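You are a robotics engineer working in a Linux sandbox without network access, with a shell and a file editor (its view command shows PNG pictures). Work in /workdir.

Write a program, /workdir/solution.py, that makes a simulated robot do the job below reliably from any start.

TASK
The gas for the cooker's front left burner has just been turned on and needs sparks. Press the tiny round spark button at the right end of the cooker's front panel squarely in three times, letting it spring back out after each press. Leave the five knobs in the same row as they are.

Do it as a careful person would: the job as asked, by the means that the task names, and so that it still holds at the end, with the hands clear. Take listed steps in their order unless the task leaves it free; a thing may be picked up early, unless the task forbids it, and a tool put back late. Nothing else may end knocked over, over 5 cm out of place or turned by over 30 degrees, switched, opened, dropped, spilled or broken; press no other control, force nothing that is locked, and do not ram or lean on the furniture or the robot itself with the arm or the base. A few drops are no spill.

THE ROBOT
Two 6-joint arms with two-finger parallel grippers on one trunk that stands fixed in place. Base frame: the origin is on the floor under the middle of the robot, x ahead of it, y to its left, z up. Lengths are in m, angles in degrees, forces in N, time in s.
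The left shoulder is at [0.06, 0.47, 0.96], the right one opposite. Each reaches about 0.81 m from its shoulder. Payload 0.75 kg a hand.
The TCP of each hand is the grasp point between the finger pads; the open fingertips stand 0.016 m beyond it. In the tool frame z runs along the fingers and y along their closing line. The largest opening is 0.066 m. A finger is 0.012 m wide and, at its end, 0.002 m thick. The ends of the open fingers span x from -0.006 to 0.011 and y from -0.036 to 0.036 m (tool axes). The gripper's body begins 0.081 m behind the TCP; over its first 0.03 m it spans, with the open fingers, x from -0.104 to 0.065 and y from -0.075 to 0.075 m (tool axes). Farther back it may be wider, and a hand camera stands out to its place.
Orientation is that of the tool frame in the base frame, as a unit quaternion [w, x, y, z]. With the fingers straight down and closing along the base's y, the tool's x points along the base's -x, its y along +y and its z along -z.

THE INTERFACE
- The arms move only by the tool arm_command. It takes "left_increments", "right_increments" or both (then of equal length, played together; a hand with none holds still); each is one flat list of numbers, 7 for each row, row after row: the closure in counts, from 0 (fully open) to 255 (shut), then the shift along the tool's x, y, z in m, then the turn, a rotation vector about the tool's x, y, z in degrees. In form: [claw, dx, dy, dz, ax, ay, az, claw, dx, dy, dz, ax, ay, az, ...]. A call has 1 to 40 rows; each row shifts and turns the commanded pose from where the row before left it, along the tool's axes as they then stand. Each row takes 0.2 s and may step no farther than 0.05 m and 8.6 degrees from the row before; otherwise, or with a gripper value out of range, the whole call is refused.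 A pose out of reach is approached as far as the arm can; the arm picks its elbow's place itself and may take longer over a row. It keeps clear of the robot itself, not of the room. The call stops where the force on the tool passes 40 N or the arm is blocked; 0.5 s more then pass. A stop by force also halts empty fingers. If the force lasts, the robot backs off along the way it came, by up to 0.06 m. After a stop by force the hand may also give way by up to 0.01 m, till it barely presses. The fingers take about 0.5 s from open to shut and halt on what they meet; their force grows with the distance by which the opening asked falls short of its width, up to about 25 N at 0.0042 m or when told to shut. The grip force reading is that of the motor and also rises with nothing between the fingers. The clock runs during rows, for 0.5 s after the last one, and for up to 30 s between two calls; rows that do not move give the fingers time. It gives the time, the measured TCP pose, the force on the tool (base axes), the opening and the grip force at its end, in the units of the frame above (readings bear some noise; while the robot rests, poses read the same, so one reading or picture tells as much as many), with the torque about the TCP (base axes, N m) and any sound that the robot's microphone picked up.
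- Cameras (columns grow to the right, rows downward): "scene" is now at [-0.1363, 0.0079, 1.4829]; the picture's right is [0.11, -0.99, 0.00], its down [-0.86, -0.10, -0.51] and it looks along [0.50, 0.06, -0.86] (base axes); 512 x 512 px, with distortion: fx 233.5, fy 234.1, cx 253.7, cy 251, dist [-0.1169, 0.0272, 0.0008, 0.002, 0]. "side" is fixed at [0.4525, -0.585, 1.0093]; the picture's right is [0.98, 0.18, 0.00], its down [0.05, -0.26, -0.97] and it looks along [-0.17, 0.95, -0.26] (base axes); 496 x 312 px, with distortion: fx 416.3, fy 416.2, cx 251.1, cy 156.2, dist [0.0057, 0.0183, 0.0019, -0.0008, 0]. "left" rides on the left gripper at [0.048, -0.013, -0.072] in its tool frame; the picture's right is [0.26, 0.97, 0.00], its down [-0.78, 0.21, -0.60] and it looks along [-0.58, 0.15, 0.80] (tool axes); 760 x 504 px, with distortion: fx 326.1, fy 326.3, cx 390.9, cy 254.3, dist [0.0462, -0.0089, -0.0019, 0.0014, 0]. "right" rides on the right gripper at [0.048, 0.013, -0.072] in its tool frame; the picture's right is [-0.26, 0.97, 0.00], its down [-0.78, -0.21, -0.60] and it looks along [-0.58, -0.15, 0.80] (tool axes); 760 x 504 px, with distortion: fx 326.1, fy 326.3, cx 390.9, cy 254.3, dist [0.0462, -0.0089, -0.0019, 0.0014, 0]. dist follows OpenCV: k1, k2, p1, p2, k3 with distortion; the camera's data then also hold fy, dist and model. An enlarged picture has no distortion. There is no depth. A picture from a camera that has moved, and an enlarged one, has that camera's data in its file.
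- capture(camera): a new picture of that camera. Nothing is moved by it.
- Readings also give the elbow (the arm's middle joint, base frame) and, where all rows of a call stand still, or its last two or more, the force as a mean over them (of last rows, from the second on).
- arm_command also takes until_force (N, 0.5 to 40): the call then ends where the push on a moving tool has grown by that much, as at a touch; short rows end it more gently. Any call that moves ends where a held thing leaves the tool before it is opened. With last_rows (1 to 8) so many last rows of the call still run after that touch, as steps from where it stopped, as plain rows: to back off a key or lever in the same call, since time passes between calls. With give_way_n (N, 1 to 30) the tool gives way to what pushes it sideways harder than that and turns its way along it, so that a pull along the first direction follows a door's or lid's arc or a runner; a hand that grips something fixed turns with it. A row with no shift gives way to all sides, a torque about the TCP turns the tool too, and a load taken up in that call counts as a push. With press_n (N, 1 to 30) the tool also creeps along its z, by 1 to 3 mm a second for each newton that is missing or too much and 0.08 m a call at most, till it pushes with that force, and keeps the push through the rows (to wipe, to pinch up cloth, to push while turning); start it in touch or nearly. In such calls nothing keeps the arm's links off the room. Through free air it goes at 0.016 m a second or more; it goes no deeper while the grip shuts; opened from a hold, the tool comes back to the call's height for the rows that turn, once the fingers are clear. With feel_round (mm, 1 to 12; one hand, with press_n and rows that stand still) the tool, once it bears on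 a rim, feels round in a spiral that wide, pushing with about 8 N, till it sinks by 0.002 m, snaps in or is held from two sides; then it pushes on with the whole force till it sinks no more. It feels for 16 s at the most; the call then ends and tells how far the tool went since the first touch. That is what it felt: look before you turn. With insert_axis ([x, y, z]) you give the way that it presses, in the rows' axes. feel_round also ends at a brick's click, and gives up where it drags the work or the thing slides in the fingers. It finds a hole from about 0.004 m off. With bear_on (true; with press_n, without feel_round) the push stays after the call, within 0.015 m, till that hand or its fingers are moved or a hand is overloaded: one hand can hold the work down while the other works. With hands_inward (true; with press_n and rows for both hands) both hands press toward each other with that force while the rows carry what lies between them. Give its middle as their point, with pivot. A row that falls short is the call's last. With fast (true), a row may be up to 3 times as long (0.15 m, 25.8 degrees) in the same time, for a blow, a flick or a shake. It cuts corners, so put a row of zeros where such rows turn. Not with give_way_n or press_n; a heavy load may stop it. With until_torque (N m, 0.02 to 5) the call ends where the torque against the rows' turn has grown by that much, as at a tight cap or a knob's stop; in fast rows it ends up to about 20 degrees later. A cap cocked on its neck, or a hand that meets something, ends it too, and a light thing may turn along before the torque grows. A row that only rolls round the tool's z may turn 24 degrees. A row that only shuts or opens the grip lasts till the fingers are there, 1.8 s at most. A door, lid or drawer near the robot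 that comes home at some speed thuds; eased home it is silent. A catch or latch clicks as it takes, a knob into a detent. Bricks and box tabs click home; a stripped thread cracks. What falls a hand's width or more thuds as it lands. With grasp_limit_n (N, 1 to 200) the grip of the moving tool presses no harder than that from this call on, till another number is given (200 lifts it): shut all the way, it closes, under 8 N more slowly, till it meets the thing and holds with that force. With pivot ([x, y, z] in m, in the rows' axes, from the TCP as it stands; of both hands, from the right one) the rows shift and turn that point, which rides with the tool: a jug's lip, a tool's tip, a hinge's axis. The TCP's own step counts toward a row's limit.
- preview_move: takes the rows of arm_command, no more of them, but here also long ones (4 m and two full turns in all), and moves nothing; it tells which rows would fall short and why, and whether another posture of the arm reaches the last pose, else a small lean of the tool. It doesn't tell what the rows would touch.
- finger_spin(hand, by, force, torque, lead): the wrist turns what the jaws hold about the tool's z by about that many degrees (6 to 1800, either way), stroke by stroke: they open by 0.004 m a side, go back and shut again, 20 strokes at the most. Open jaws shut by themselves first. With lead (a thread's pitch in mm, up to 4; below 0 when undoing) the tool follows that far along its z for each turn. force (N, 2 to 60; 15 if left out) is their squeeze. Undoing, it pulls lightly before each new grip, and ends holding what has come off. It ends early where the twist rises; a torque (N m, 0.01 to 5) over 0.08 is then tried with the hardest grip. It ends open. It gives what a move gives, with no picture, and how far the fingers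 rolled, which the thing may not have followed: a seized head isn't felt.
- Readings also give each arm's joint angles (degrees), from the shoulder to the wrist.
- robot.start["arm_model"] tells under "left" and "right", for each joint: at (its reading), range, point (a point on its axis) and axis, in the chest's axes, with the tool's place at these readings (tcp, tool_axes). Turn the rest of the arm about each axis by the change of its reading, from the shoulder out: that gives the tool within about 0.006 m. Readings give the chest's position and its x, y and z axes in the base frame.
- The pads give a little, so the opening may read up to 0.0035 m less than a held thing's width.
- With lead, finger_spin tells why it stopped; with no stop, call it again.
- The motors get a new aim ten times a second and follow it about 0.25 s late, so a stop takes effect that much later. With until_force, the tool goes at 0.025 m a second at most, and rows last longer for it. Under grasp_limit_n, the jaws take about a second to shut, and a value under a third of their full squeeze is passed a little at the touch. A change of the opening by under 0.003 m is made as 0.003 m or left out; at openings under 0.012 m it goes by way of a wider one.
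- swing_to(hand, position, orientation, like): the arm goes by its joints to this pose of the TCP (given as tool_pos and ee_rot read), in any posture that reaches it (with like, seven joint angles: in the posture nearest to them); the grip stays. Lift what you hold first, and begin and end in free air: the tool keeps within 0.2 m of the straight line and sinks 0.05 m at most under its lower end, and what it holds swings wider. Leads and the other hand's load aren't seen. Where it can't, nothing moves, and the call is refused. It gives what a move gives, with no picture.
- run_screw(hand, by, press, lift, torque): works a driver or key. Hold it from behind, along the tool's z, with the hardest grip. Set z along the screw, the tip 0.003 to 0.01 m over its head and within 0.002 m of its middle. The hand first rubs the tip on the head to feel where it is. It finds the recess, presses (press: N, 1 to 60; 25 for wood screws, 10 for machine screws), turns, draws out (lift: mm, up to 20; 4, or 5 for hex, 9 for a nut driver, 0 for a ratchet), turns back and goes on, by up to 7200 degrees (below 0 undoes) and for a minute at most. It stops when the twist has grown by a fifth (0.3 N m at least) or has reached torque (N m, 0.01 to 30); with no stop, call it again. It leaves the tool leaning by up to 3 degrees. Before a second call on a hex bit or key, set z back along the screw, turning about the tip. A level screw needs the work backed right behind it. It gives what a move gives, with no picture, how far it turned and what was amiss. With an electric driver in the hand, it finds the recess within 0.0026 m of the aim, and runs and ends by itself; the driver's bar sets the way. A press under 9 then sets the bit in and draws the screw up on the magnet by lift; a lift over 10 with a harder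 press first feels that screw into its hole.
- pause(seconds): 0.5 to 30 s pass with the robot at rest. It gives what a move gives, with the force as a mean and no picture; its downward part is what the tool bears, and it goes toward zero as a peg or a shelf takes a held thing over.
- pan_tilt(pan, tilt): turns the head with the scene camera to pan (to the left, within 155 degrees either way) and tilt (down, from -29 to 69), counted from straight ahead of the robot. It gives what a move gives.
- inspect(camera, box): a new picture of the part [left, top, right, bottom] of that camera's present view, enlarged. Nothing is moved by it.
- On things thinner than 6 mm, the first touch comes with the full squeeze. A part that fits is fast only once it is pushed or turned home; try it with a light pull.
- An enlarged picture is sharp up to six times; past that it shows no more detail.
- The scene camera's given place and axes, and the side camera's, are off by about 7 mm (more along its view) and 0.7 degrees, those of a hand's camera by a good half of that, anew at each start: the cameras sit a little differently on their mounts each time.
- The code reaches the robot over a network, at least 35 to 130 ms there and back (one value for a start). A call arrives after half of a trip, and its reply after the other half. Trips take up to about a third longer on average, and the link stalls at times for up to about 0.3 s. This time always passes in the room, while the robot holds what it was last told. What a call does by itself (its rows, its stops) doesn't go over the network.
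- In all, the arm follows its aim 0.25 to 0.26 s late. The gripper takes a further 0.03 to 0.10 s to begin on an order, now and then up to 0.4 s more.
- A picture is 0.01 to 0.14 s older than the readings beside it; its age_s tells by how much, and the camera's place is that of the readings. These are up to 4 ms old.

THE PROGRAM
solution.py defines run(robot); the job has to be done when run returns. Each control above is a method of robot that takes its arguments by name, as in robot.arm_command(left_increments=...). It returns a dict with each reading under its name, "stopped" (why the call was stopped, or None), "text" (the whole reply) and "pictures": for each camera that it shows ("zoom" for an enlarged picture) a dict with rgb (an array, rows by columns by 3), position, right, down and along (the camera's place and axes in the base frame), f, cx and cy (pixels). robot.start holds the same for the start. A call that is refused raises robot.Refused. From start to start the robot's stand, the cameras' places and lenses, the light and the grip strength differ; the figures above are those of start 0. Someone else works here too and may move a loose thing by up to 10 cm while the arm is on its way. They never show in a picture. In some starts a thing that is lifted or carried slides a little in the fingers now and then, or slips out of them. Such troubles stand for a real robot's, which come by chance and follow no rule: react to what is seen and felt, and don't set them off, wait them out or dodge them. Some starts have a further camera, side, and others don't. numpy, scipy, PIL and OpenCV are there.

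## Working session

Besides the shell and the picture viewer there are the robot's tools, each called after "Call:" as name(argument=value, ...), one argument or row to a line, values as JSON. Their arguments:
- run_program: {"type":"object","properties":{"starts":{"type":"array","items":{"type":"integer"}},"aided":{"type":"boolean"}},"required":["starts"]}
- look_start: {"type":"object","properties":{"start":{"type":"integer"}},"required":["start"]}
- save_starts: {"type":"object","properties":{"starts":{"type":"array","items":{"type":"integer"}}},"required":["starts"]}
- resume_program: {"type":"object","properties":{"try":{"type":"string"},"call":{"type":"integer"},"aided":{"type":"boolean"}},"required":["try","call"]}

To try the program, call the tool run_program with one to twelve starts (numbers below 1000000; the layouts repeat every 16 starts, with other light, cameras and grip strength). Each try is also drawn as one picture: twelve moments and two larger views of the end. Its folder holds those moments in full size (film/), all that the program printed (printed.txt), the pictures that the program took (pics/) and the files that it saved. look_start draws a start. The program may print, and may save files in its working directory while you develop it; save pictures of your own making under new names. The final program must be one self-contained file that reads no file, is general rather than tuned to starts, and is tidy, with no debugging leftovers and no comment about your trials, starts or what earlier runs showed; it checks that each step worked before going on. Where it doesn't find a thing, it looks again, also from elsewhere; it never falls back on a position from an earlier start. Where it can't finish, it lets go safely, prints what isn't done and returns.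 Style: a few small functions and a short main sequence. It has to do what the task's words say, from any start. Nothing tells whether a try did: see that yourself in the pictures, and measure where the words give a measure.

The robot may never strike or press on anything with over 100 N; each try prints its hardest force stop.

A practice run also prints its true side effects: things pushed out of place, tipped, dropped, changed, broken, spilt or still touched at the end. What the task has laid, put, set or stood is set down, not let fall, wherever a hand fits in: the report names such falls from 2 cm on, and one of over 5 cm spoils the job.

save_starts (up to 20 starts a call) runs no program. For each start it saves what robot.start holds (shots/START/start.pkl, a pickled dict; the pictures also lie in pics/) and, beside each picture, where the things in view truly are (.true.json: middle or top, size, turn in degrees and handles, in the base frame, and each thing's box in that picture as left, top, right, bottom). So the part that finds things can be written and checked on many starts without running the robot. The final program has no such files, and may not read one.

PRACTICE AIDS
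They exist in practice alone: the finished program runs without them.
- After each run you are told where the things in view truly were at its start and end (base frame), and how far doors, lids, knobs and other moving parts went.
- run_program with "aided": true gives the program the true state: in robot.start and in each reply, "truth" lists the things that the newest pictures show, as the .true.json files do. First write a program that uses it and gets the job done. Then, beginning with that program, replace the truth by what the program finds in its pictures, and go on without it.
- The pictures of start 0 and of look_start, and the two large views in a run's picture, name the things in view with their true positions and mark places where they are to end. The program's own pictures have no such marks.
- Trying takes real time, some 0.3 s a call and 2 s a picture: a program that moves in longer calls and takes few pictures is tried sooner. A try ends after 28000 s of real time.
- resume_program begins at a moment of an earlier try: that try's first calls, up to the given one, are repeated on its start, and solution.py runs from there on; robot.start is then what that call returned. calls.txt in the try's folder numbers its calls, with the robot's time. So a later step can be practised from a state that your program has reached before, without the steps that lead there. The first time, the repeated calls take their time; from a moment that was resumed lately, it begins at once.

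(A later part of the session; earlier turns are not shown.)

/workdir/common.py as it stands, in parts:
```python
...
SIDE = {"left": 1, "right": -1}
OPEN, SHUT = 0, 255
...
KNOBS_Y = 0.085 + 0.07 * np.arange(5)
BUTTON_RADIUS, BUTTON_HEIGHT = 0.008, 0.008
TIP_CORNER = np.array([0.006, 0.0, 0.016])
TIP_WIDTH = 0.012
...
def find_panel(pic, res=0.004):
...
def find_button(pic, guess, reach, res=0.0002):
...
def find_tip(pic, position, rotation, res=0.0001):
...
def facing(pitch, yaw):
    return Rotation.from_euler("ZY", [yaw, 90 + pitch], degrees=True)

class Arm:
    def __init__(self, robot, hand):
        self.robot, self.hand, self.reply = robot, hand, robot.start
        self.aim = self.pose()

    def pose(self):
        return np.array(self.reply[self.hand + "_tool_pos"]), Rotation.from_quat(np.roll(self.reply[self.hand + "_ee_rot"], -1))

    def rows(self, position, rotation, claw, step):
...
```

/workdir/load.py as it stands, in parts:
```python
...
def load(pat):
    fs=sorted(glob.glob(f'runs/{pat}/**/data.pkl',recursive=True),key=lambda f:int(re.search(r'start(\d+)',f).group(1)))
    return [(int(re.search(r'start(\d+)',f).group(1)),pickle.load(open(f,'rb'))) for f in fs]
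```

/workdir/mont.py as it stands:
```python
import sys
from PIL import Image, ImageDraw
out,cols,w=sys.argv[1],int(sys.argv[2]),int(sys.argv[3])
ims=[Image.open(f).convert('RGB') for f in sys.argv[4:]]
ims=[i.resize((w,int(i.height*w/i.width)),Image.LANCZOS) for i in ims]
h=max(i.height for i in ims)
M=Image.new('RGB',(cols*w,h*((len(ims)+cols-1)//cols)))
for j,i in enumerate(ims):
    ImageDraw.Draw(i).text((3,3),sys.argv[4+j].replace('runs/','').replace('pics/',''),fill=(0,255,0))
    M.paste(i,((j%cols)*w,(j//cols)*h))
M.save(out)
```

```bash
cd /workdir; python3 - <<'E'
s=open('common.py').read()
old=s[s.index('class Arm:'):]
new='''def camera_axes(pic):
    return Rotation.from_matrix(np.column_stack([pic["right"], pic["down"], pic["along"]]))

class Arm:
    def __init__(self, robot, hand):
        self.robot, self.hand = robot, hand
        self.read(robot.start)
        self.aim = self.position, self.rotation
        self.camera = robot.start["pictures"][hand]
        self.mount = self.rotation.inv().apply(self.camera["position"] - self.position)
        self.mount_turn = self.rotation.inv() * camera_axes(self.camera)

    def read(self, reply):
        self.reply = reply
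        self.position = np.array(reply[self.hand + "_tool_pos"])
        self.rotation = Rotation.from_quat(np.roll(reply[self.hand + "_ee_rot"], -1))

    def pose(self): return self.position, self.rotation

    def rows(self, position, rotation, claw, step):
        start, turned = self.aim
        turn = (turned.inv() * rotation).as_rotvec(degrees=True)
        n = int(max(np.linalg.norm(position - start) / step, np.linalg.norm(turn) / 6)) + 1
        rows = []
        for _ in range(n):
            rows += [claw, *turned.inv().apply((position - start) / n).tolist(), *(turn / n).tolist()]
            turned = turned * Rotation.from_rotvec(turn / n, degrees=True)
        return rows

    def move(self, position, rotation, claw, step=0.03, **options):
        position = np.array(position)
        self.read(self.robot.arm_command(**{self.hand + "_increments": self.rows(position, rotation, claw, step)}, **options))
        self.aim = position, rotation
        if self.reply["stopped"]: print("STOPPED", self.reply["stopped"])

    def look(self, point):
        seen = self.mount_turn.inv().apply(self.rotation.inv().apply(point - self.position) - self.mount)
        u, v = seen[:2] / seen[2] * self.camera["f"] + [self.camera["cx"], self.camera["cy"]]
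        u, v = int(np.clip(u, 150, 610)), int(np.clip(v, 100, 404))
        self.reply = self.robot.inspect(camera=self.hand, box=[u - 150, v - 100, u + 150, v + 100])
        pic = self.reply["pictures"]["zoom"]
        self.rotation = camera_axes(pic) * self.mount_turn.inv()
        self.position = pic["position"] - self.rotation.apply(self.mount)
        return pic
'''
sol=open('solution.py').read()
open('common.py','w').write(s.replace(old,new)); open('solution.py','w').write(sol.replace(old,new))
E
cat > t2.py <<'E'
from common import *; from load import *; import time,types
np.set_printoptions(precision=4,suppress=True,linewidth=200)
for i,d in load('003_*'):
    p=d['scene']['pictures']['zoom']; t=time.time()
    P,a,b=find_panel(p); t1=time.time()-t
    z=d['zoom']; h=d['h']; t=time.time()
    B,sc,rad=find_button(z['pictures']['zoom'],d['b'],0.055); t2=time.time()-t
    arm=Arm(types.SimpleNamespace(start=pickle.load(open(f'shots/{i}/start.pkl','rb')),inspect=lambda **k:z),h)
    pic=arm.look(d['b'])
    tip=find_tip(pic,*arm.pose())
    print(i,a.round(2),b.round(2),P-d['b'],round(t1,2),'|',B-d['b'],sc.round(2),rad.round(5),round(t2,2),'|',tip[0],np.round(tip[1:],4))
E
python3 t2.py
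```

```text
2 0.89 0.61 [-0.011   0.0017  0.0043] 1.16 | [ 0.011   0.0004 -0.0018] 0.26 0.00744 0.65 | [0.0165 0.011  0.016 ] [1.3917 0.0067]
3 0.85 0.69 [ 0.007   0.0018 -0.0091] 1.06 | [0.0031 0.0192 0.0015] 0.32 0.00784 0.55 | [0.0092 0.0013 0.016 ] [1.3035 0.0023]
4 0.87 0.65 [-0.005   0.0056  0.0092] 1.08 | [ 0.0358  0.0313 -0.0012] 0.32 0.00643 0.63 | [ 0.0139 -0.0018  0.016 ] [1.4533 0.0025]
5 0.88 0.66 [ 0.005  -0.004  -0.0023] 1.1 | [ 0.0379 -0.0141  0.0347] 0.23 0.00636 0.52 | [0.0107 0.0051 0.016 ] [1.4267 0.0049]
6 0.75 0.35 [ 0.017  -0.0091 -0.0275] 1.08 | [ 0.0111 -0.0276  0.0118] 0.49 0.00744 0.64 | [ 0.0113 -0.0058  0.016 ] [1.4938 0.0091]
7 0.87 0.68 [-0.005  -0.0106 -0.0049] 1.07 | [ 0.0156 -0.023  -0.0083] 0.5 0.00723 0.5 | [ 0.0056 -0.0021  0.016 ] [1.0912 0.0023]
8 0.77 0.51 [ 0.015  -0.0006 -0.0111] 1.08 | [0.0249 0.0196 0.0015] 0.4 0.00686 0.62 | [0.0076 0.0011 0.016 ] [1.5276 0.0022]
9 0.78 0.66 [-0.023   0.0109  0.0187] 1.12 | [-0.0024  0.0268 -0.0004] 0.27 0.00813 0.64 | [0.0054 0.0021 0.016 ] [1.3494 0.0023]
10 0.8 0.48 [ 0.001   0.0009 -0.0047] 1.08 | [ 0.0174  0.0114 -0.003 ] 0.23 0.00715 0.49 | [0.0085 0.0018 0.016 ] [1.5006 0.0021]
11 0.86 0.72 [-0.009  -0.0106  0.0127] 1.09 | [ 0.0367 -0.0143  0.0053] 0.24 0.00641 0.63 | [ 0.0144 -0.0001  0.016 ] [1.4571 0.0049]
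12 0.78 0.6 [ 0.001  -0.0016 -0.0228] 1.08 | [ 0.0036  0.0162 -0.007 ] 0.4 0.00781 0.52 | [0.0098 0.0029 0.016 ] [1.4128 0.0025]
13 0.77 0.7 [-0.001  -0.003   0.0054] 1.11 | [0.0033 0.0133 0.0014] 0.37 0.00782 0.62 | [ 0.0062 -0.0002  0.016 ] [1.4137 0.0024]
```

Call:
run_program(
  starts=[0,1],
  aided=true,
)

```text
start 0: the program ran to its end; ended at 36 s after 36 calls; force stops 2, the hardest at 50 N; side effects: none; picture: runs/004_start0/film.png
truly, at the start (base frame, m): spark button middle [0.529, 0.042, 0.715], slid to -0.0 (shut 0.0, open 0.004); right back burner knob middle [0.523, 0.197, 0.715], turned to 0.0 degrees (shut 0.0, open 160.0); right front burner knob middle [0.523, 0.127, 0.715], turned to 0.0 degrees (shut 0.0, open 160.0); oven knob middle [0.523, 0.267, 0.715], turned to 0.0 degrees (shut 0.0, open 190.0); left back burner knob middle [0.523, 0.337, 0.715], turned to 0.0 degrees (shut 0.0, open 160.0); left front burner knob middle [0.523, 0.407, 0.715], turned to 90.0 degrees (shut 0.0, open 160.0); kettle middle [0.669, 0.349, 0.94], turned 125.0 degrees; kettle lid middle [0.66, 0.362, 0.955], turned 0.0 degrees; pasta pot middle [0.835, 0.132, 0.908], turned 135.0 degrees; colander middle [0.835, 0.132, 0.965], turned 0.0 degrees; oven door middle [0.539, 0.237, 0.444], turned to 0.0 degrees (shut 0.0, open 88.0)
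truly, at the end (base frame, m): spark button middle [0.529, 0.042, 0.715], slid to -0.0 (shut 0.0, open 0.004); right front burner knob middle [0.523, 0.127, 0.715], turned to 0.0 degrees (shut 0.0, open 160.0); right back burner knob middle [0.523, 0.197, 0.715], turned to 0.0 degrees (shut 0.0, open 160.0); oven knob middle [0.523, 0.267, 0.715], turned to 0.0 degrees (shut 0.0, open 190.0); left back burner knob middle [0.523, 0.337, 0.715], turned to 0.0 degrees (shut 0.0, open 160.0); oven door middle [0.539, 0.237, 0.444], turned to 0.0 degrees (shut 0.0, open 88.0); left front burner knob middle [0.523, 0.407, 0.715], turned to 90.0 degrees (shut 0.0, open 160.0); pasta pot middle [0.835, 0.132, 0.908], turned 135.0 degrees; kettle middle [0.669, 0.349, 0.94], turned 125.0 degrees; printed tea towel middle [0.664, -0.45, 0.831], its own corners [[0.564, -0.608, 0.831], [0.572, -0.607, 0.833], [0.547, -0.31, 0.833], [0.547, -0.311, 0.831]], 52% lying open; kettle lid middle [0.66, 0.362, 0.955], turned 0.0 degrees; colander middle [0.835, 0.132, 0.965], turned 0.0 degrees
truly, parts that move: spark button slides from 0 (shut) to 4 (open) mm: -0 at the start, -0 to -0 on the way, -0 at the end; right back burner knob turns from 0 (shut) to 160 (open) degrees: 0 at the start, 0 to 0 on the way, 0 at the end; right front burner knob turns from 0 (shut) to 160 (open) degrees: 0 at the start, 0 to 0 on the way, 0 at the end; oven knob turns from 0 (shut) to 190 (open) degrees: 0 at the start, 0 to 0 on the way, 0 at the end; left back burner knob turns from 0 (shut) to 160 (open) degrees: 0 at the start, 0 to 0 on the way, 0 at the end; left front burner knob turns from 0 (shut) to 160 (open) degrees: 90 at the start, 90 to 90 on the way, 90 at the end; oven door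 turns from 0 (shut) to 88 (open) degrees: 0 at the start, 0 to 0 on the way, 0 at the end
 one
button [0.5564 0.0712 0.7091] 0.3710529866112837 0.008321792980286057 rel [ 0.0173  0.0008 -0.0078]
button [0.5627 0.0671 0.7149] 0.40795924902996683 0.0075933930674052085 rel [ 0.0238 -0.01    0.0006]
0 cmd [-0.0119 -0.0112 -0.0121] is [-0.0143 -0.0029  0.0114] [-11.0, 12.4, 9.2] [-0.0] ['stops so far: 1, the hardest at 50 N'] {'stops so far', "left joints allow a turn about the tool's z of"}
1 cmd [-0.0099 -0.0112 -0.0121] is [-0.0137 -0.0029  0.0106] [-17.5, 17.8, 13.7] [-0.0] ['stops so far: 1, the hardest at 50 N'] {'stops so far', "left joints allow a turn about the tool's z of"}
2 cmd [-0.0079 -0.0112 -0.0121] is [-0.0136 -0.003   0.0105] [-22.3, 18.8, 13.9] [-0.0] ['stops so far: 1, the hardest at 50 N'] {'stops so far', "left joints allow a turn about the tool's z of"}
  now [-0.0]
STOPPED stopped in row 1 (left hand): the force on the tool passed its limit at 40 N (the readings are from after the stop); the commanded pose is now the measured one
3 cmd [-0.0059 -0.0112 -0.0121] is [-0.0149 -0.0063  0.0105] [-0.3, 0.1, 1.0] [-0.0] ['stops so far: 2, the hardest at 50 N', 'stopped in row 1 (left hand): the force on the tool passed its limit at 40 N (the readings are from after the stop); the commanded pose is now the measured one'] {'stops so far', "left joints allow a turn about the tool's z of", 'stopped in row 1 (left hand)'}
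  now [-0.0]
0 cmd [-0.0099 -0.0112 -0.0121] is [-0.0155 -0.0042  0.0102] [7.4, -6.1, -3.6] [-0.0] ['stops so far: 2, the hardest at 50 N']
1 cmd [-0.0139 -0.0112 -0.0121] is [-0.0191 -0.0037  0.0079] [6.3, -7.3, -3.4] [-0.0] ['stops so far: 2, the hardest at 50 N']
2 cmd [-0.0179 -0.0112 -0.0121] is [-0.0248 -0.0017  0.0038] [8.2, -8.7, -8.4] [-0.0] ['stops so far: 2, the hardest at 50 N']
3 cmd [-0.0219 -0.0112 -0.0121] is [-0.0294 -0.0009  0.0009] [8.2, -10.3, -10.8] [-0.0] ['stops so far: 2, the hardest at 50 N']
4 cmd [-0.0259 -0.0112 -0.0121] is [-0.0341 -0.0011 -0.0008] [9.1, -10.6, -11.5] [-0.0] ['stops so far: 2, the hardest at 50 N']
5 cmd [-0.0299 -0.0112 -0.0121] is [-0.0392  0.0016 -0.0041] [9.3, -12.3, -14.5] [-0.0] ['stops so far: 2, the hardest at 50 N']
6 cmd [-0.0339 -0.0112 -0.0121] is [-0.0421  0.0014 -0.0048] [9.7, -12.2, -13.7] [-0.0] ['stops so far: 2, the hardest at 50 N']
7 cmd [-0.0379 -0.0112 -0.0121] is [-0.0459  0.0009 -0.0049] [9.8, -12.0, -12.9] [-0.0] ['stops so far: 2, the hardest at 50 N']
button [0.5621 0.0698 0.7142] 0.39688966703998446 0.008031971898841162 rel [0.0452 0.002  0.0047]

start 1: the program ran to its end; ended at 49 s after 55 calls; force stops 1, the hardest at 40 N; side effects: none; picture: runs/004_start1/film.png
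truly, at the start (base frame, m): spark button middle [0.479, -0.008, 0.715], slid to -0.0 (shut 0.0, open 0.004); oven knob middle [0.473, 0.217, 0.715], turned to 0.0 degrees (shut 0.0, open 190.0); right back burner knob middle [0.473, 0.147, 0.715], turned to 0.0 degrees (shut 0.0, open 160.0); left back burner knob middle [0.473, 0.287, 0.715], turned to 0.0 degrees (shut 0.0, open 160.0); right front burner knob middle [0.473, 0.077, 0.715], turned to 0.0 degrees (shut 0.0, open 160.0); kettle middle [0.619, 0.299, 0.94], turned 125.0 degrees; kettle lid middle [0.61, 0.312, 0.955], turned 0.0 degrees; left front burner knob middle [0.473, 0.357, 0.715], turned to 90.0 degrees (shut 0.0, open 160.0); printed tea towel middle [0.614, -0.5, 0.831], its own corners [[0.514, -0.658, 0.831], [0.522, -0.657, 0.833], [0.497, -0.36, 0.833], [0.497, -0.361, 0.831]], 52% lying open; pasta pot middle [0.785, 0.082, 0.908], turned 135.0 degrees; colander middle [0.785, 0.082, 0.965], turned 0.0 degrees; oven door middle [0.489, 0.187, 0.444], turned to 0.0 degrees (shut 0.0, open 88.0)
truly, at the end (base frame, m): spark button middle [0.479, -0.008, 0.715], slid to -0.0 (shut 0.0, open 0.004); right front burner knob middle [0.473, 0.077, 0.715], turned to 0.0 degrees (shut 0.0, open 160.0); right back burner knob middle [0.473, 0.147, 0.715], turned to 0.0 degrees (shut 0.0, open 160.0); oven knob middle [0.473, 0.217, 0.715], turned to 0.0 degrees (shut 0.0, open 190.0); left back burner knob middle [0.473, 0.287, 0.715], turned to 0.0 degrees (shut 0.0, open 160.0); oven door middle [0.489, 0.187, 0.444], turned to 0.0 degrees (shut 0.0, open 88.0); left front burner knob middle [0.473, 0.357, 0.715], turned to 90.0 degrees (shut 0.0, open 160.0); kettle lid middle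 [0.61, 0.312, 0.955], turned 0.0 degrees; kettle middle [0.619, 0.299, 0.94], turned 125.0 degrees; pasta pot middle [0.785, 0.082, 0.908], turned 135.0 degrees
truly, parts that move: spark button slides from 0 (shut) to 4 (open) mm: -0 at the start, -0 to 4 on the way, -0 at the end; oven knob turns from 0 (shut) to 190 (open) degrees: 0 at the start, 0 to 0 on the way, 0 at the end; right back burner knob turns from 0 (shut) to 160 (open) degrees: 0 at the start, 0 to 0 on the way, 0 at the end; left back burner knob turns from 0 (shut) to 160 (open) degrees: 0 at the start, 0 to 0 on the way, 0 at the end; right front burner knob turns from 0 (shut) to 160 (open) degrees: 0 at the start, 0 to 0 on the way, 0 at the end; left front burner knob turns from 0 (shut) to 160 (open) degrees: 90 at the start, 90 to 90 on the way, 90 at the end; oven door turns from 0 (shut) to 88 (open) degrees: 0 at the start, 0 to 0 on the way, 0 at the end
rn about the tool's z of"}
  now [0.004]
12 cmd [ 0.0134  0.0046 -0.0095] is [-0.0038  0.0018 -0.0062] [-21.0, -19.9, 14.5] [0.004] [] {"right joints allow a turn about the tool's z of"}
13 cmd [ 0.0154  0.0046 -0.0095] is [-0.0037  0.0027 -0.007 ] [-23.4, -21.2, 15.9] [0.004] [] {"right joints allow a turn about the tool's z of"}
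14 cmd [ 0.0174  0.0046 -0.0095] is [-0.001   0.0036 -0.0098] [-14.8, -11.3, 8.4] [0.004] [] {"right joints allow a turn about the tool's z of"}
  now [0.004]
15 cmd [ 0.0194  0.0046 -0.0095] is [-0.0003  0.004  -0.0106] [-18.8, -15.3, 11.1] [0.004] [] {"right joints allow a turn about the tool's z of"}
16 cmd [ 0.0214  0.0046 -0.0095] is [-0.0001  0.0042 -0.0108] [-24.7, -20.3, 14.7] [0.004] [] {"right joints allow a turn about the tool's z of"}
STOPPED stopped in row 1 (right hand): the force on the tool passed its limit at 40 N (the readings are from after the stop); the commanded pose is now the measured one
17 cmd [ 0.0234  0.0046 -0.0095] is [-0.0017  0.0049 -0.0126] [-3.1, -5.1, 2.0] [0.0016] ['stops so far: 1, the hardest at 40 N', 'stopped in row 1 (right hand): the force on the tool passed its limit at 40 N (the readings are from after the stop); the commanded pose is now the measured one'] {'stops so far', "right joints allow a turn about the tool's z of", 'stopped in row 1 (right hand)'}
  now [0.0016]
  now [0.0016]
0 cmd [ 0.0194  0.0046 -0.0095] is [-0.0033  0.0046 -0.0131] [6.4, 8.9, -5.4] [-0.0] ['stops so far: 1, the hardest at 40 N']
1 cmd [ 0.0154  0.0046 -0.0095] is [-0.0077  0.0034 -0.0155] [6.0, 9.8, -7.7] [-0.0] ['stops so far: 1, the hardest at 40 N']
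2 cmd [ 0.0114  0.0046 -0.0095] is [-0.0118  0.0021 -0.0181] [6.9, 9.3, -8.8] [-0.0] ['stops so far: 1, the hardest at 40 N']
3 cmd [ 0.0074  0.0046 -0.0095] is [-0.0164  0.0015 -0.0201] [7.5, 11.8, -11.5] [-0.0] ['stops so far: 1, the hardest at 40 N']
4 cmd [ 0.0034  0.0046 -0.0095] is [-0.0207  0.0012 -0.0217] [7.5, 12.6, -14.2] [-0.0] ['stops so far: 1, the hardest at 40 N']
5 cmd [-0.0006  0.0046 -0.0095] is [-0.0251  0.0001 -0.0231] [8.1, 13.9, -14.2] [-0.0] ['stops so far: 1, the hardest at 40 N']
6 cmd [-0.0046  0.0046 -0.0095] is [-0.0292  0.001  -0.0226] [8.4, 12.8, -13.1] [-0.0] ['stops so far: 1, the hardest at 40 N']
7 cmd [-0.0086  0.0046 -0.0095] is [-0.0324  0.0012 -0.0217] [7.7, 13.4, -14.0] [-0.0] ['stops so far: 1, the hardest at 40 N']
button [ 0.492  -0.0236  0.7161] 0.47625705455498046 0.007844859279511599 rel [ 0.0365 -0.0014  0.023 ]
```

```bash
cd /workdir; cat runs/004_start0/printed.txt | head -12; cat runs/004_start1/printed.txt | head -12
```

```text
panel [0.508  0.0421 0.7174] 0.8686319 0.719364173026655
button [0.5663 0.0784 0.7138] 0.4795782592336414 0.005908739559449053
tip [0.0154 0.0077 0.016 ] 1.3790922 0.0045000000000000005
button [0.5611 0.0663 0.7126] 0.32828388902479 0.008349440331551194 rel [ 0.0194 -0.0093 -0.0132]
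STOPPED stopped in row 2 (left hand): the force on the tool passed its limit at 50 N (the readings are from after the stop); the commanded pose is now the measured one
button [0.5564 0.0712 0.7091] 0.3710529866112837 0.008321792980286057 rel [ 0.0173  0.0008 -0.0078]
button [0.5627 0.0671 0.7149] 0.40795924902996683 0.0075933930674052085 rel [ 0.0238 -0.01    0.0006]
0 cmd [-0.0119 -0.0112 -0.0121] is [-0.0143 -0.0029  0.0114] [-11.0, 12.4, 9.2] [-0.0] ['stops so far: 1, the hardest at 50 N'] {'stops so far', "left joints allow a turn about the tool's z of"}
1 cmd [-0.0099 -0.0112 -0.0121] is [-0.0137 -0.0029  0.0106] [-17.5, 17.8, 13.7] [-0.0] ['stops so far: 1, the hardest at 50 N'] {'stops so far', "left joints allow a turn about the tool's z of"}
2 cmd [-0.0079 -0.0112 -0.0121] is [-0.0136 -0.003   0.0105] [-22.3, 18.8, 13.9] [-0.0] ['stops so far: 1, the hardest at 50 N'] {'stops so far', "left joints allow a turn about the tool's z of"}
  now [-0.0]
STOPPED stopped in row 1 (left hand): the force on the tool passed its limit at 40 N (the readings are from after the stop); the commanded pose is now the measured one
panel [ 0.472  -0.0171  0.713 ] 0.8804915 0.6272787871999451
button [ 0.4959 -0.0267  0.7126] 0.561736795982285 0.007032792825913203
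tip [ 0.011  -0.0041  0.016 ] 1.4417882 0.0025
button [ 0.4884 -0.0226  0.7138] 0.46424822653690095 0.008491690868351939 rel [0.0188 0.0061 0.0045]
button [ 0.4896 -0.0229  0.7137] 0.4698501819670894 0.007922014085888109 rel [0.0178 0.0006 0.0024]
button [ 0.4893 -0.0231  0.7136] 0.4769940366564277 0.008020805455382975 rel [0.0178 0.0007 0.0028]
0 cmd [-0.0106  0.0046 -0.0095] is [-0.0188 -0.002  -0.0055] [-1.6, -1.2, 2.0] [-0.0] [] {"right joints allow a turn about the tool's z of"}
1 cmd [-0.0086  0.0046 -0.0095] is [-0.0174 -0.0029 -0.0058] [-6.4, -9.3, 5.5] [-0.0] [] {"right joints allow a turn about the tool's z of"}
2 cmd [-0.0066  0.0046 -0.0095] is [-0.016  -0.0018 -0.0042] [-7.5, -10.6, 7.1] [-0.0] [] {"right joints allow a turn about the tool's z of"}
  now [-0.0]
3 cmd [-0.0046  0.0046 -0.0095] is [-0.0136 -0.0017 -0.0031] [-6.7, -12.3, 9.2] [-0.0] [] {"right joints allow a turn about the tool's z of"}
4 cmd [-0.0026  0.0046 -0.0095] is [-0.0118 -0.0023 -0.0028] [-7.4, -11.6, 8.6] [-0.0] [] {"right joints allow a turn about the tool's z of"}
```

```bash
cd /workdir; sed -n 12,26p runs/004_start1/printed.txt | cut -c1-130; ls runs/004_start0/pics/*zoom.png | wc -l; python3 mont.py pics/m.png 4 480 $(ls runs/004_start0/pics/*zoom.png | sed -n 2,9p) $(ls runs/004_start1/pics/*zoom.png | sed -n '2,3p;6,7p;9,12p')
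```

```text
4 cmd [-0.0026  0.0046 -0.0095] is [-0.0118 -0.0023 -0.0028] [-7.4, -11.6, 8.6] [-0.0] [] {"right joints allow a turn about the to
5 cmd [-0.0006  0.0046 -0.0095] is [-0.0095 -0.0016 -0.0028] [-8.1, -12.0, 9.9] [-0.0] [] {"right joints allow a turn about the to
  now [-0.0]
6 cmd [ 0.0014  0.0046 -0.0095] is [-0.0079 -0.0015 -0.0031] [-8.5, -12.5, 9.8] [0.0003] [] {"right joints allow a turn about the 
7 cmd [ 0.0034  0.0046 -0.0095] is [-0.0067 -0.001  -0.0041] [-9.6, -12.5, 10.3] [0.0018] [] {"right joints allow a turn about the
8 cmd [ 0.0054  0.0046 -0.0095] is [-0.0055 -0.0009 -0.004 ] [-9.9, -13.4, 10.6] [0.0028] ['heard: click'] {"right joints allow a 
  now [0.003]
9 cmd [ 0.0074  0.0046 -0.0095] is [-0.0042 -0.0006 -0.0044] [-12.6, -14.8, 11.4] [0.004] [] {"right joints allow a turn about the
10 cmd [ 0.0094  0.0046 -0.0095] is [-0.0039  0.0004 -0.005 ] [-16.6, -16.9, 11.4] [0.004] [] {"right joints allow a turn about th
11 cmd [ 0.0114  0.0046 -0.0095] is [-0.0037  0.0013 -0.0059] [-19.1, -18.4, 13.3] [0.004] [] {"right joints allow a turn about th
  now [0.004]
12 cmd [ 0.0134  0.0046 -0.0095] is [-0.0038  0.0018 -0.0062] [-21.0, -19.9, 14.5] [0.004] [] {"right joints allow a turn about th
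13 cmd [ 0.0154  0.0046 -0.0095] is [-0.0037  0.0027 -0.007 ] [-23.4, -21.2, 15.9] [0.004] [] {"right joints allow a turn about th
14 cmd [ 0.0174  0.0046 -0.0095] is [-0.001   0.0036 -0.0098] [-14.8, -11.3, 8.4] [0.004] [] {"right joints allow a turn about the
  now [0.004]
10
```

View /workdir/pics/m.png

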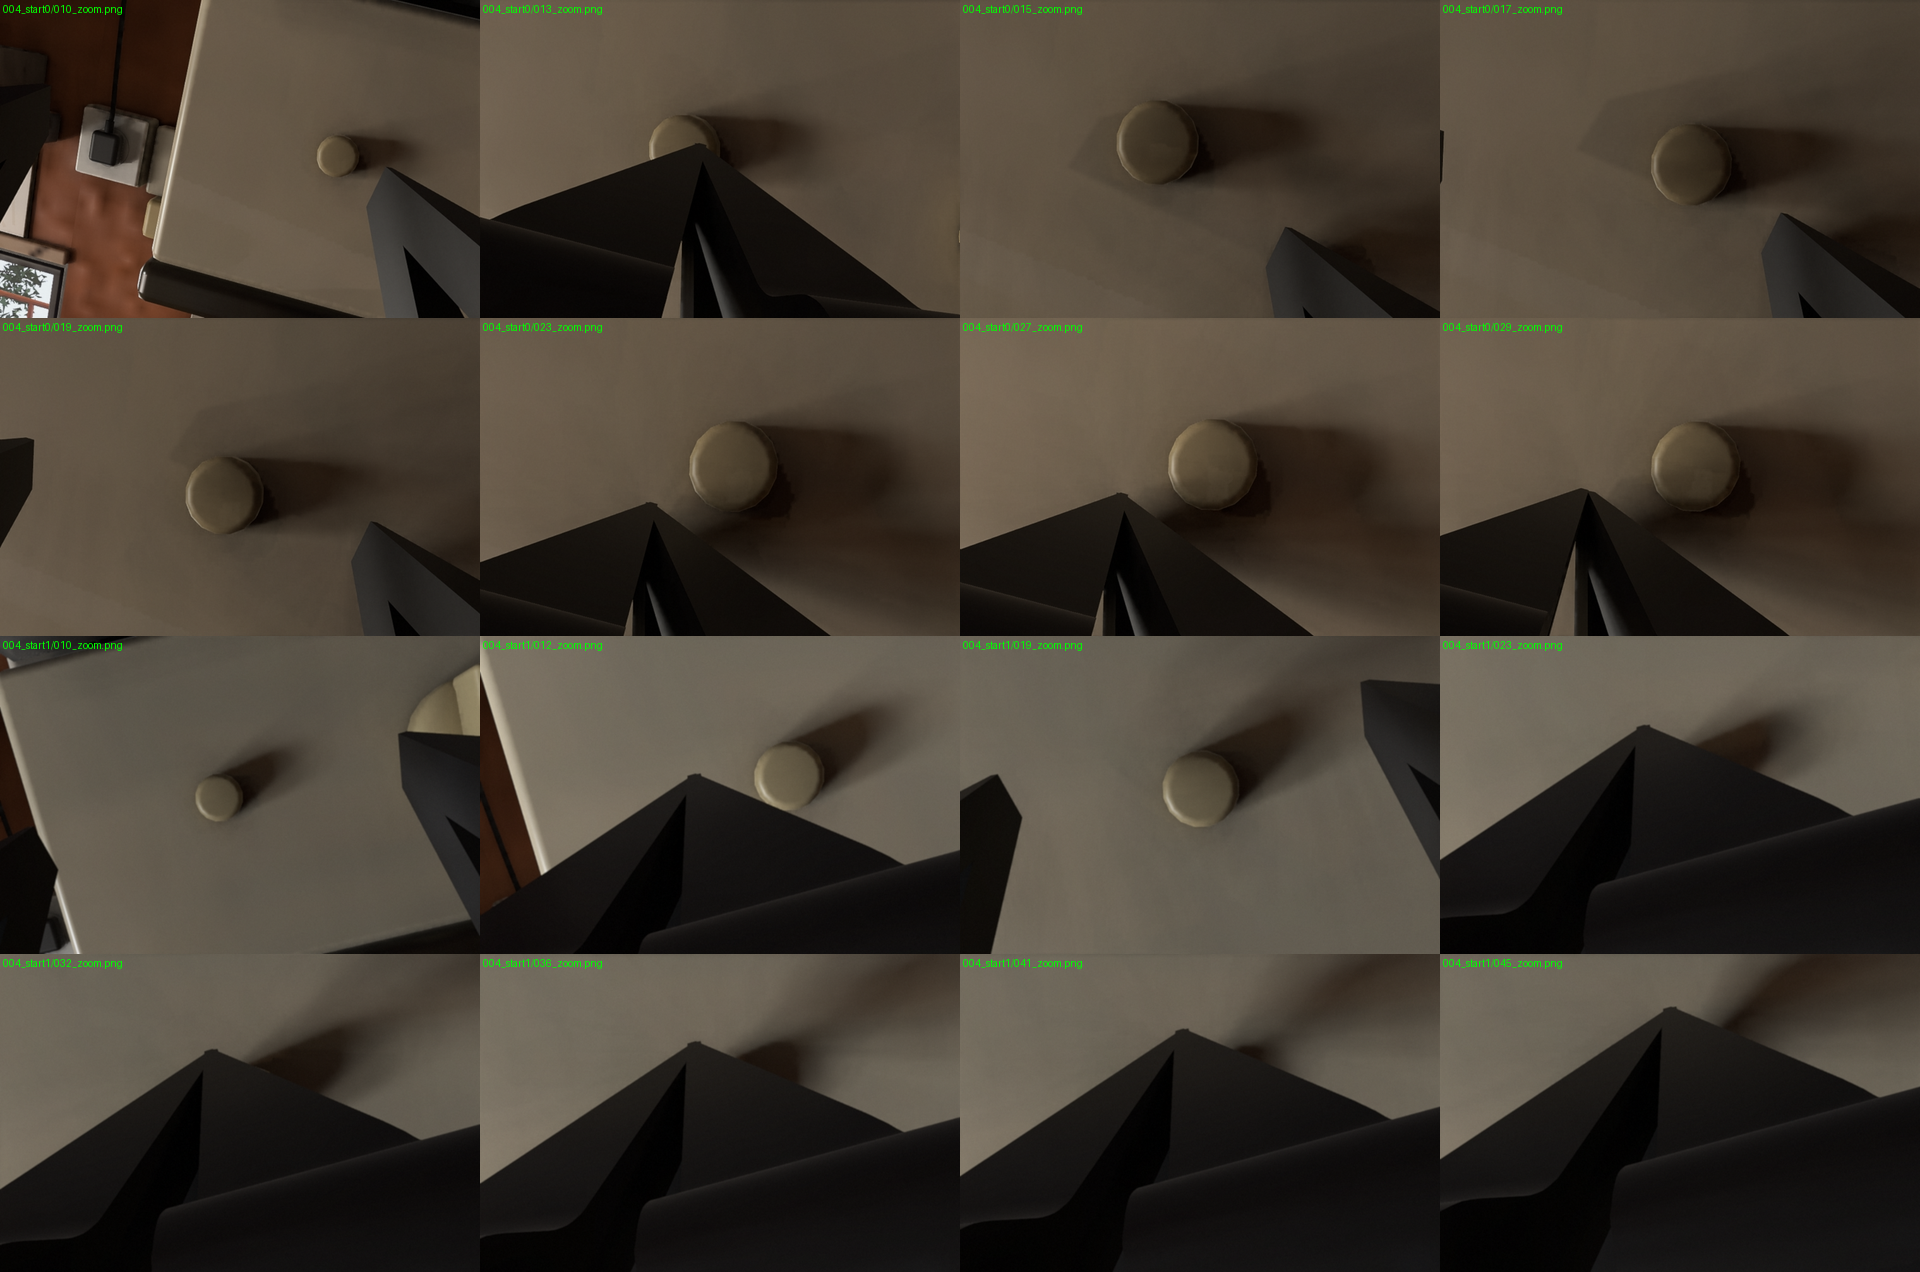

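```bash
cd /workdir; sed -i 's/BUTTON_RADIUS, BUTTON_HEIGHT = 0.008, 0.008/BUTTON_RADIUS, BUTTON_HEIGHT = 0.007, 0.008/' common.py; cat common.py > solution.py; cat >> solution.py <<'E'
import pickle
np.set_printoptions(precision=1,suppress=True,linewidth=200)
def run(robot):
    data={}
    arms={h:Arm(robot,h) for h in SIDE}
    for h,a in arms.items(): a.move([0.26,0.42*SIDE[h],0.98],facing(90,0),OPEN)
    robot.pan_tilt(pan=8,tilt=50)
    c=robot.start['pictures']['scene']; n=min(int(0.62*c['f']),250)
    r=robot.inspect(camera='scene',box=[256-n,256-n,256+n,256+n]); data['scene']=r
    b,s1,s2=find_panel(r['pictures']['zoom'])
    h='left' if b[1]>0.01 else 'right'; a=arms[h]; s=SIDE[h]; data['h']=h
    R=facing(20,-8*s); tip=TIP_CORNER-[TIP_WIDTH,0,0]
    def mv(name,*args,**k):
        a.move(*args,**k); r=a.reply
        extra=[l for l in r['text'].split('\n') if not l.startswith(('left','right','chest','head','time'))]
        print(name,r['time_s'],'err',1000*(a.position-a.aim[0]),(a.rotation*a.aim[1].inv()).as_rotvec(degrees=True),'F',r[h+'_wrist_force'],'q',r[h+'_joint angles'][1],extra)
    mv('a',[b[0]-0.13,b[1],0.88],facing(65,0),OPEN)
    mv('b',b+[-0.11,0,0.03],facing(40,0),OPEN)
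    mv('c',b+[-0.06,0,0]-R.apply(tip),R,OPEN)
    pic=a.look(b); data['first']=pic; data['b0']=b; b,sc,rad=find_button(pic,b,0.055); print('button',1000*b,sc,rad)
    data['b']=b
    P=b-R.apply(tip)
    mv('d',P+[-0.04,0,0.028],R,OPEN)
    for claw in (0,130,255):
        mv(f'claw{claw}',*a.aim,claw)
        pic=a.look(a.position+a.rotation.apply(TIP_CORNER)); data[claw]=(pic,a.position,a.rotation.as_quat(),robot.pause(seconds=0.5)[h+'_width'])
    for rep in range(2):
        mv('back',P+[-0.05,0,0],R,130)
        for k in range(1,7): mv(f'  fwd{k}',P+[-0.05+0.004*k,0,0],R,130)
        pic=a.look(b); data['close']=(pic,a.reply['truth']); B,sc,rad=find_button(pic,b,0.03); print('button',1000*B,sc,rad)
    mv('still',*a.aim,130)
    mv('shut',*a.aim,255)
    for rep in range(2):
        mv('back',P+[-0.05,0,0],R,255)
        mv('stroke',P+[-0.026,0,0],R,255,step=0.004)
    pickle.dump(data,open('data.pkl','wb'))
E
```

```text
(no output)
```

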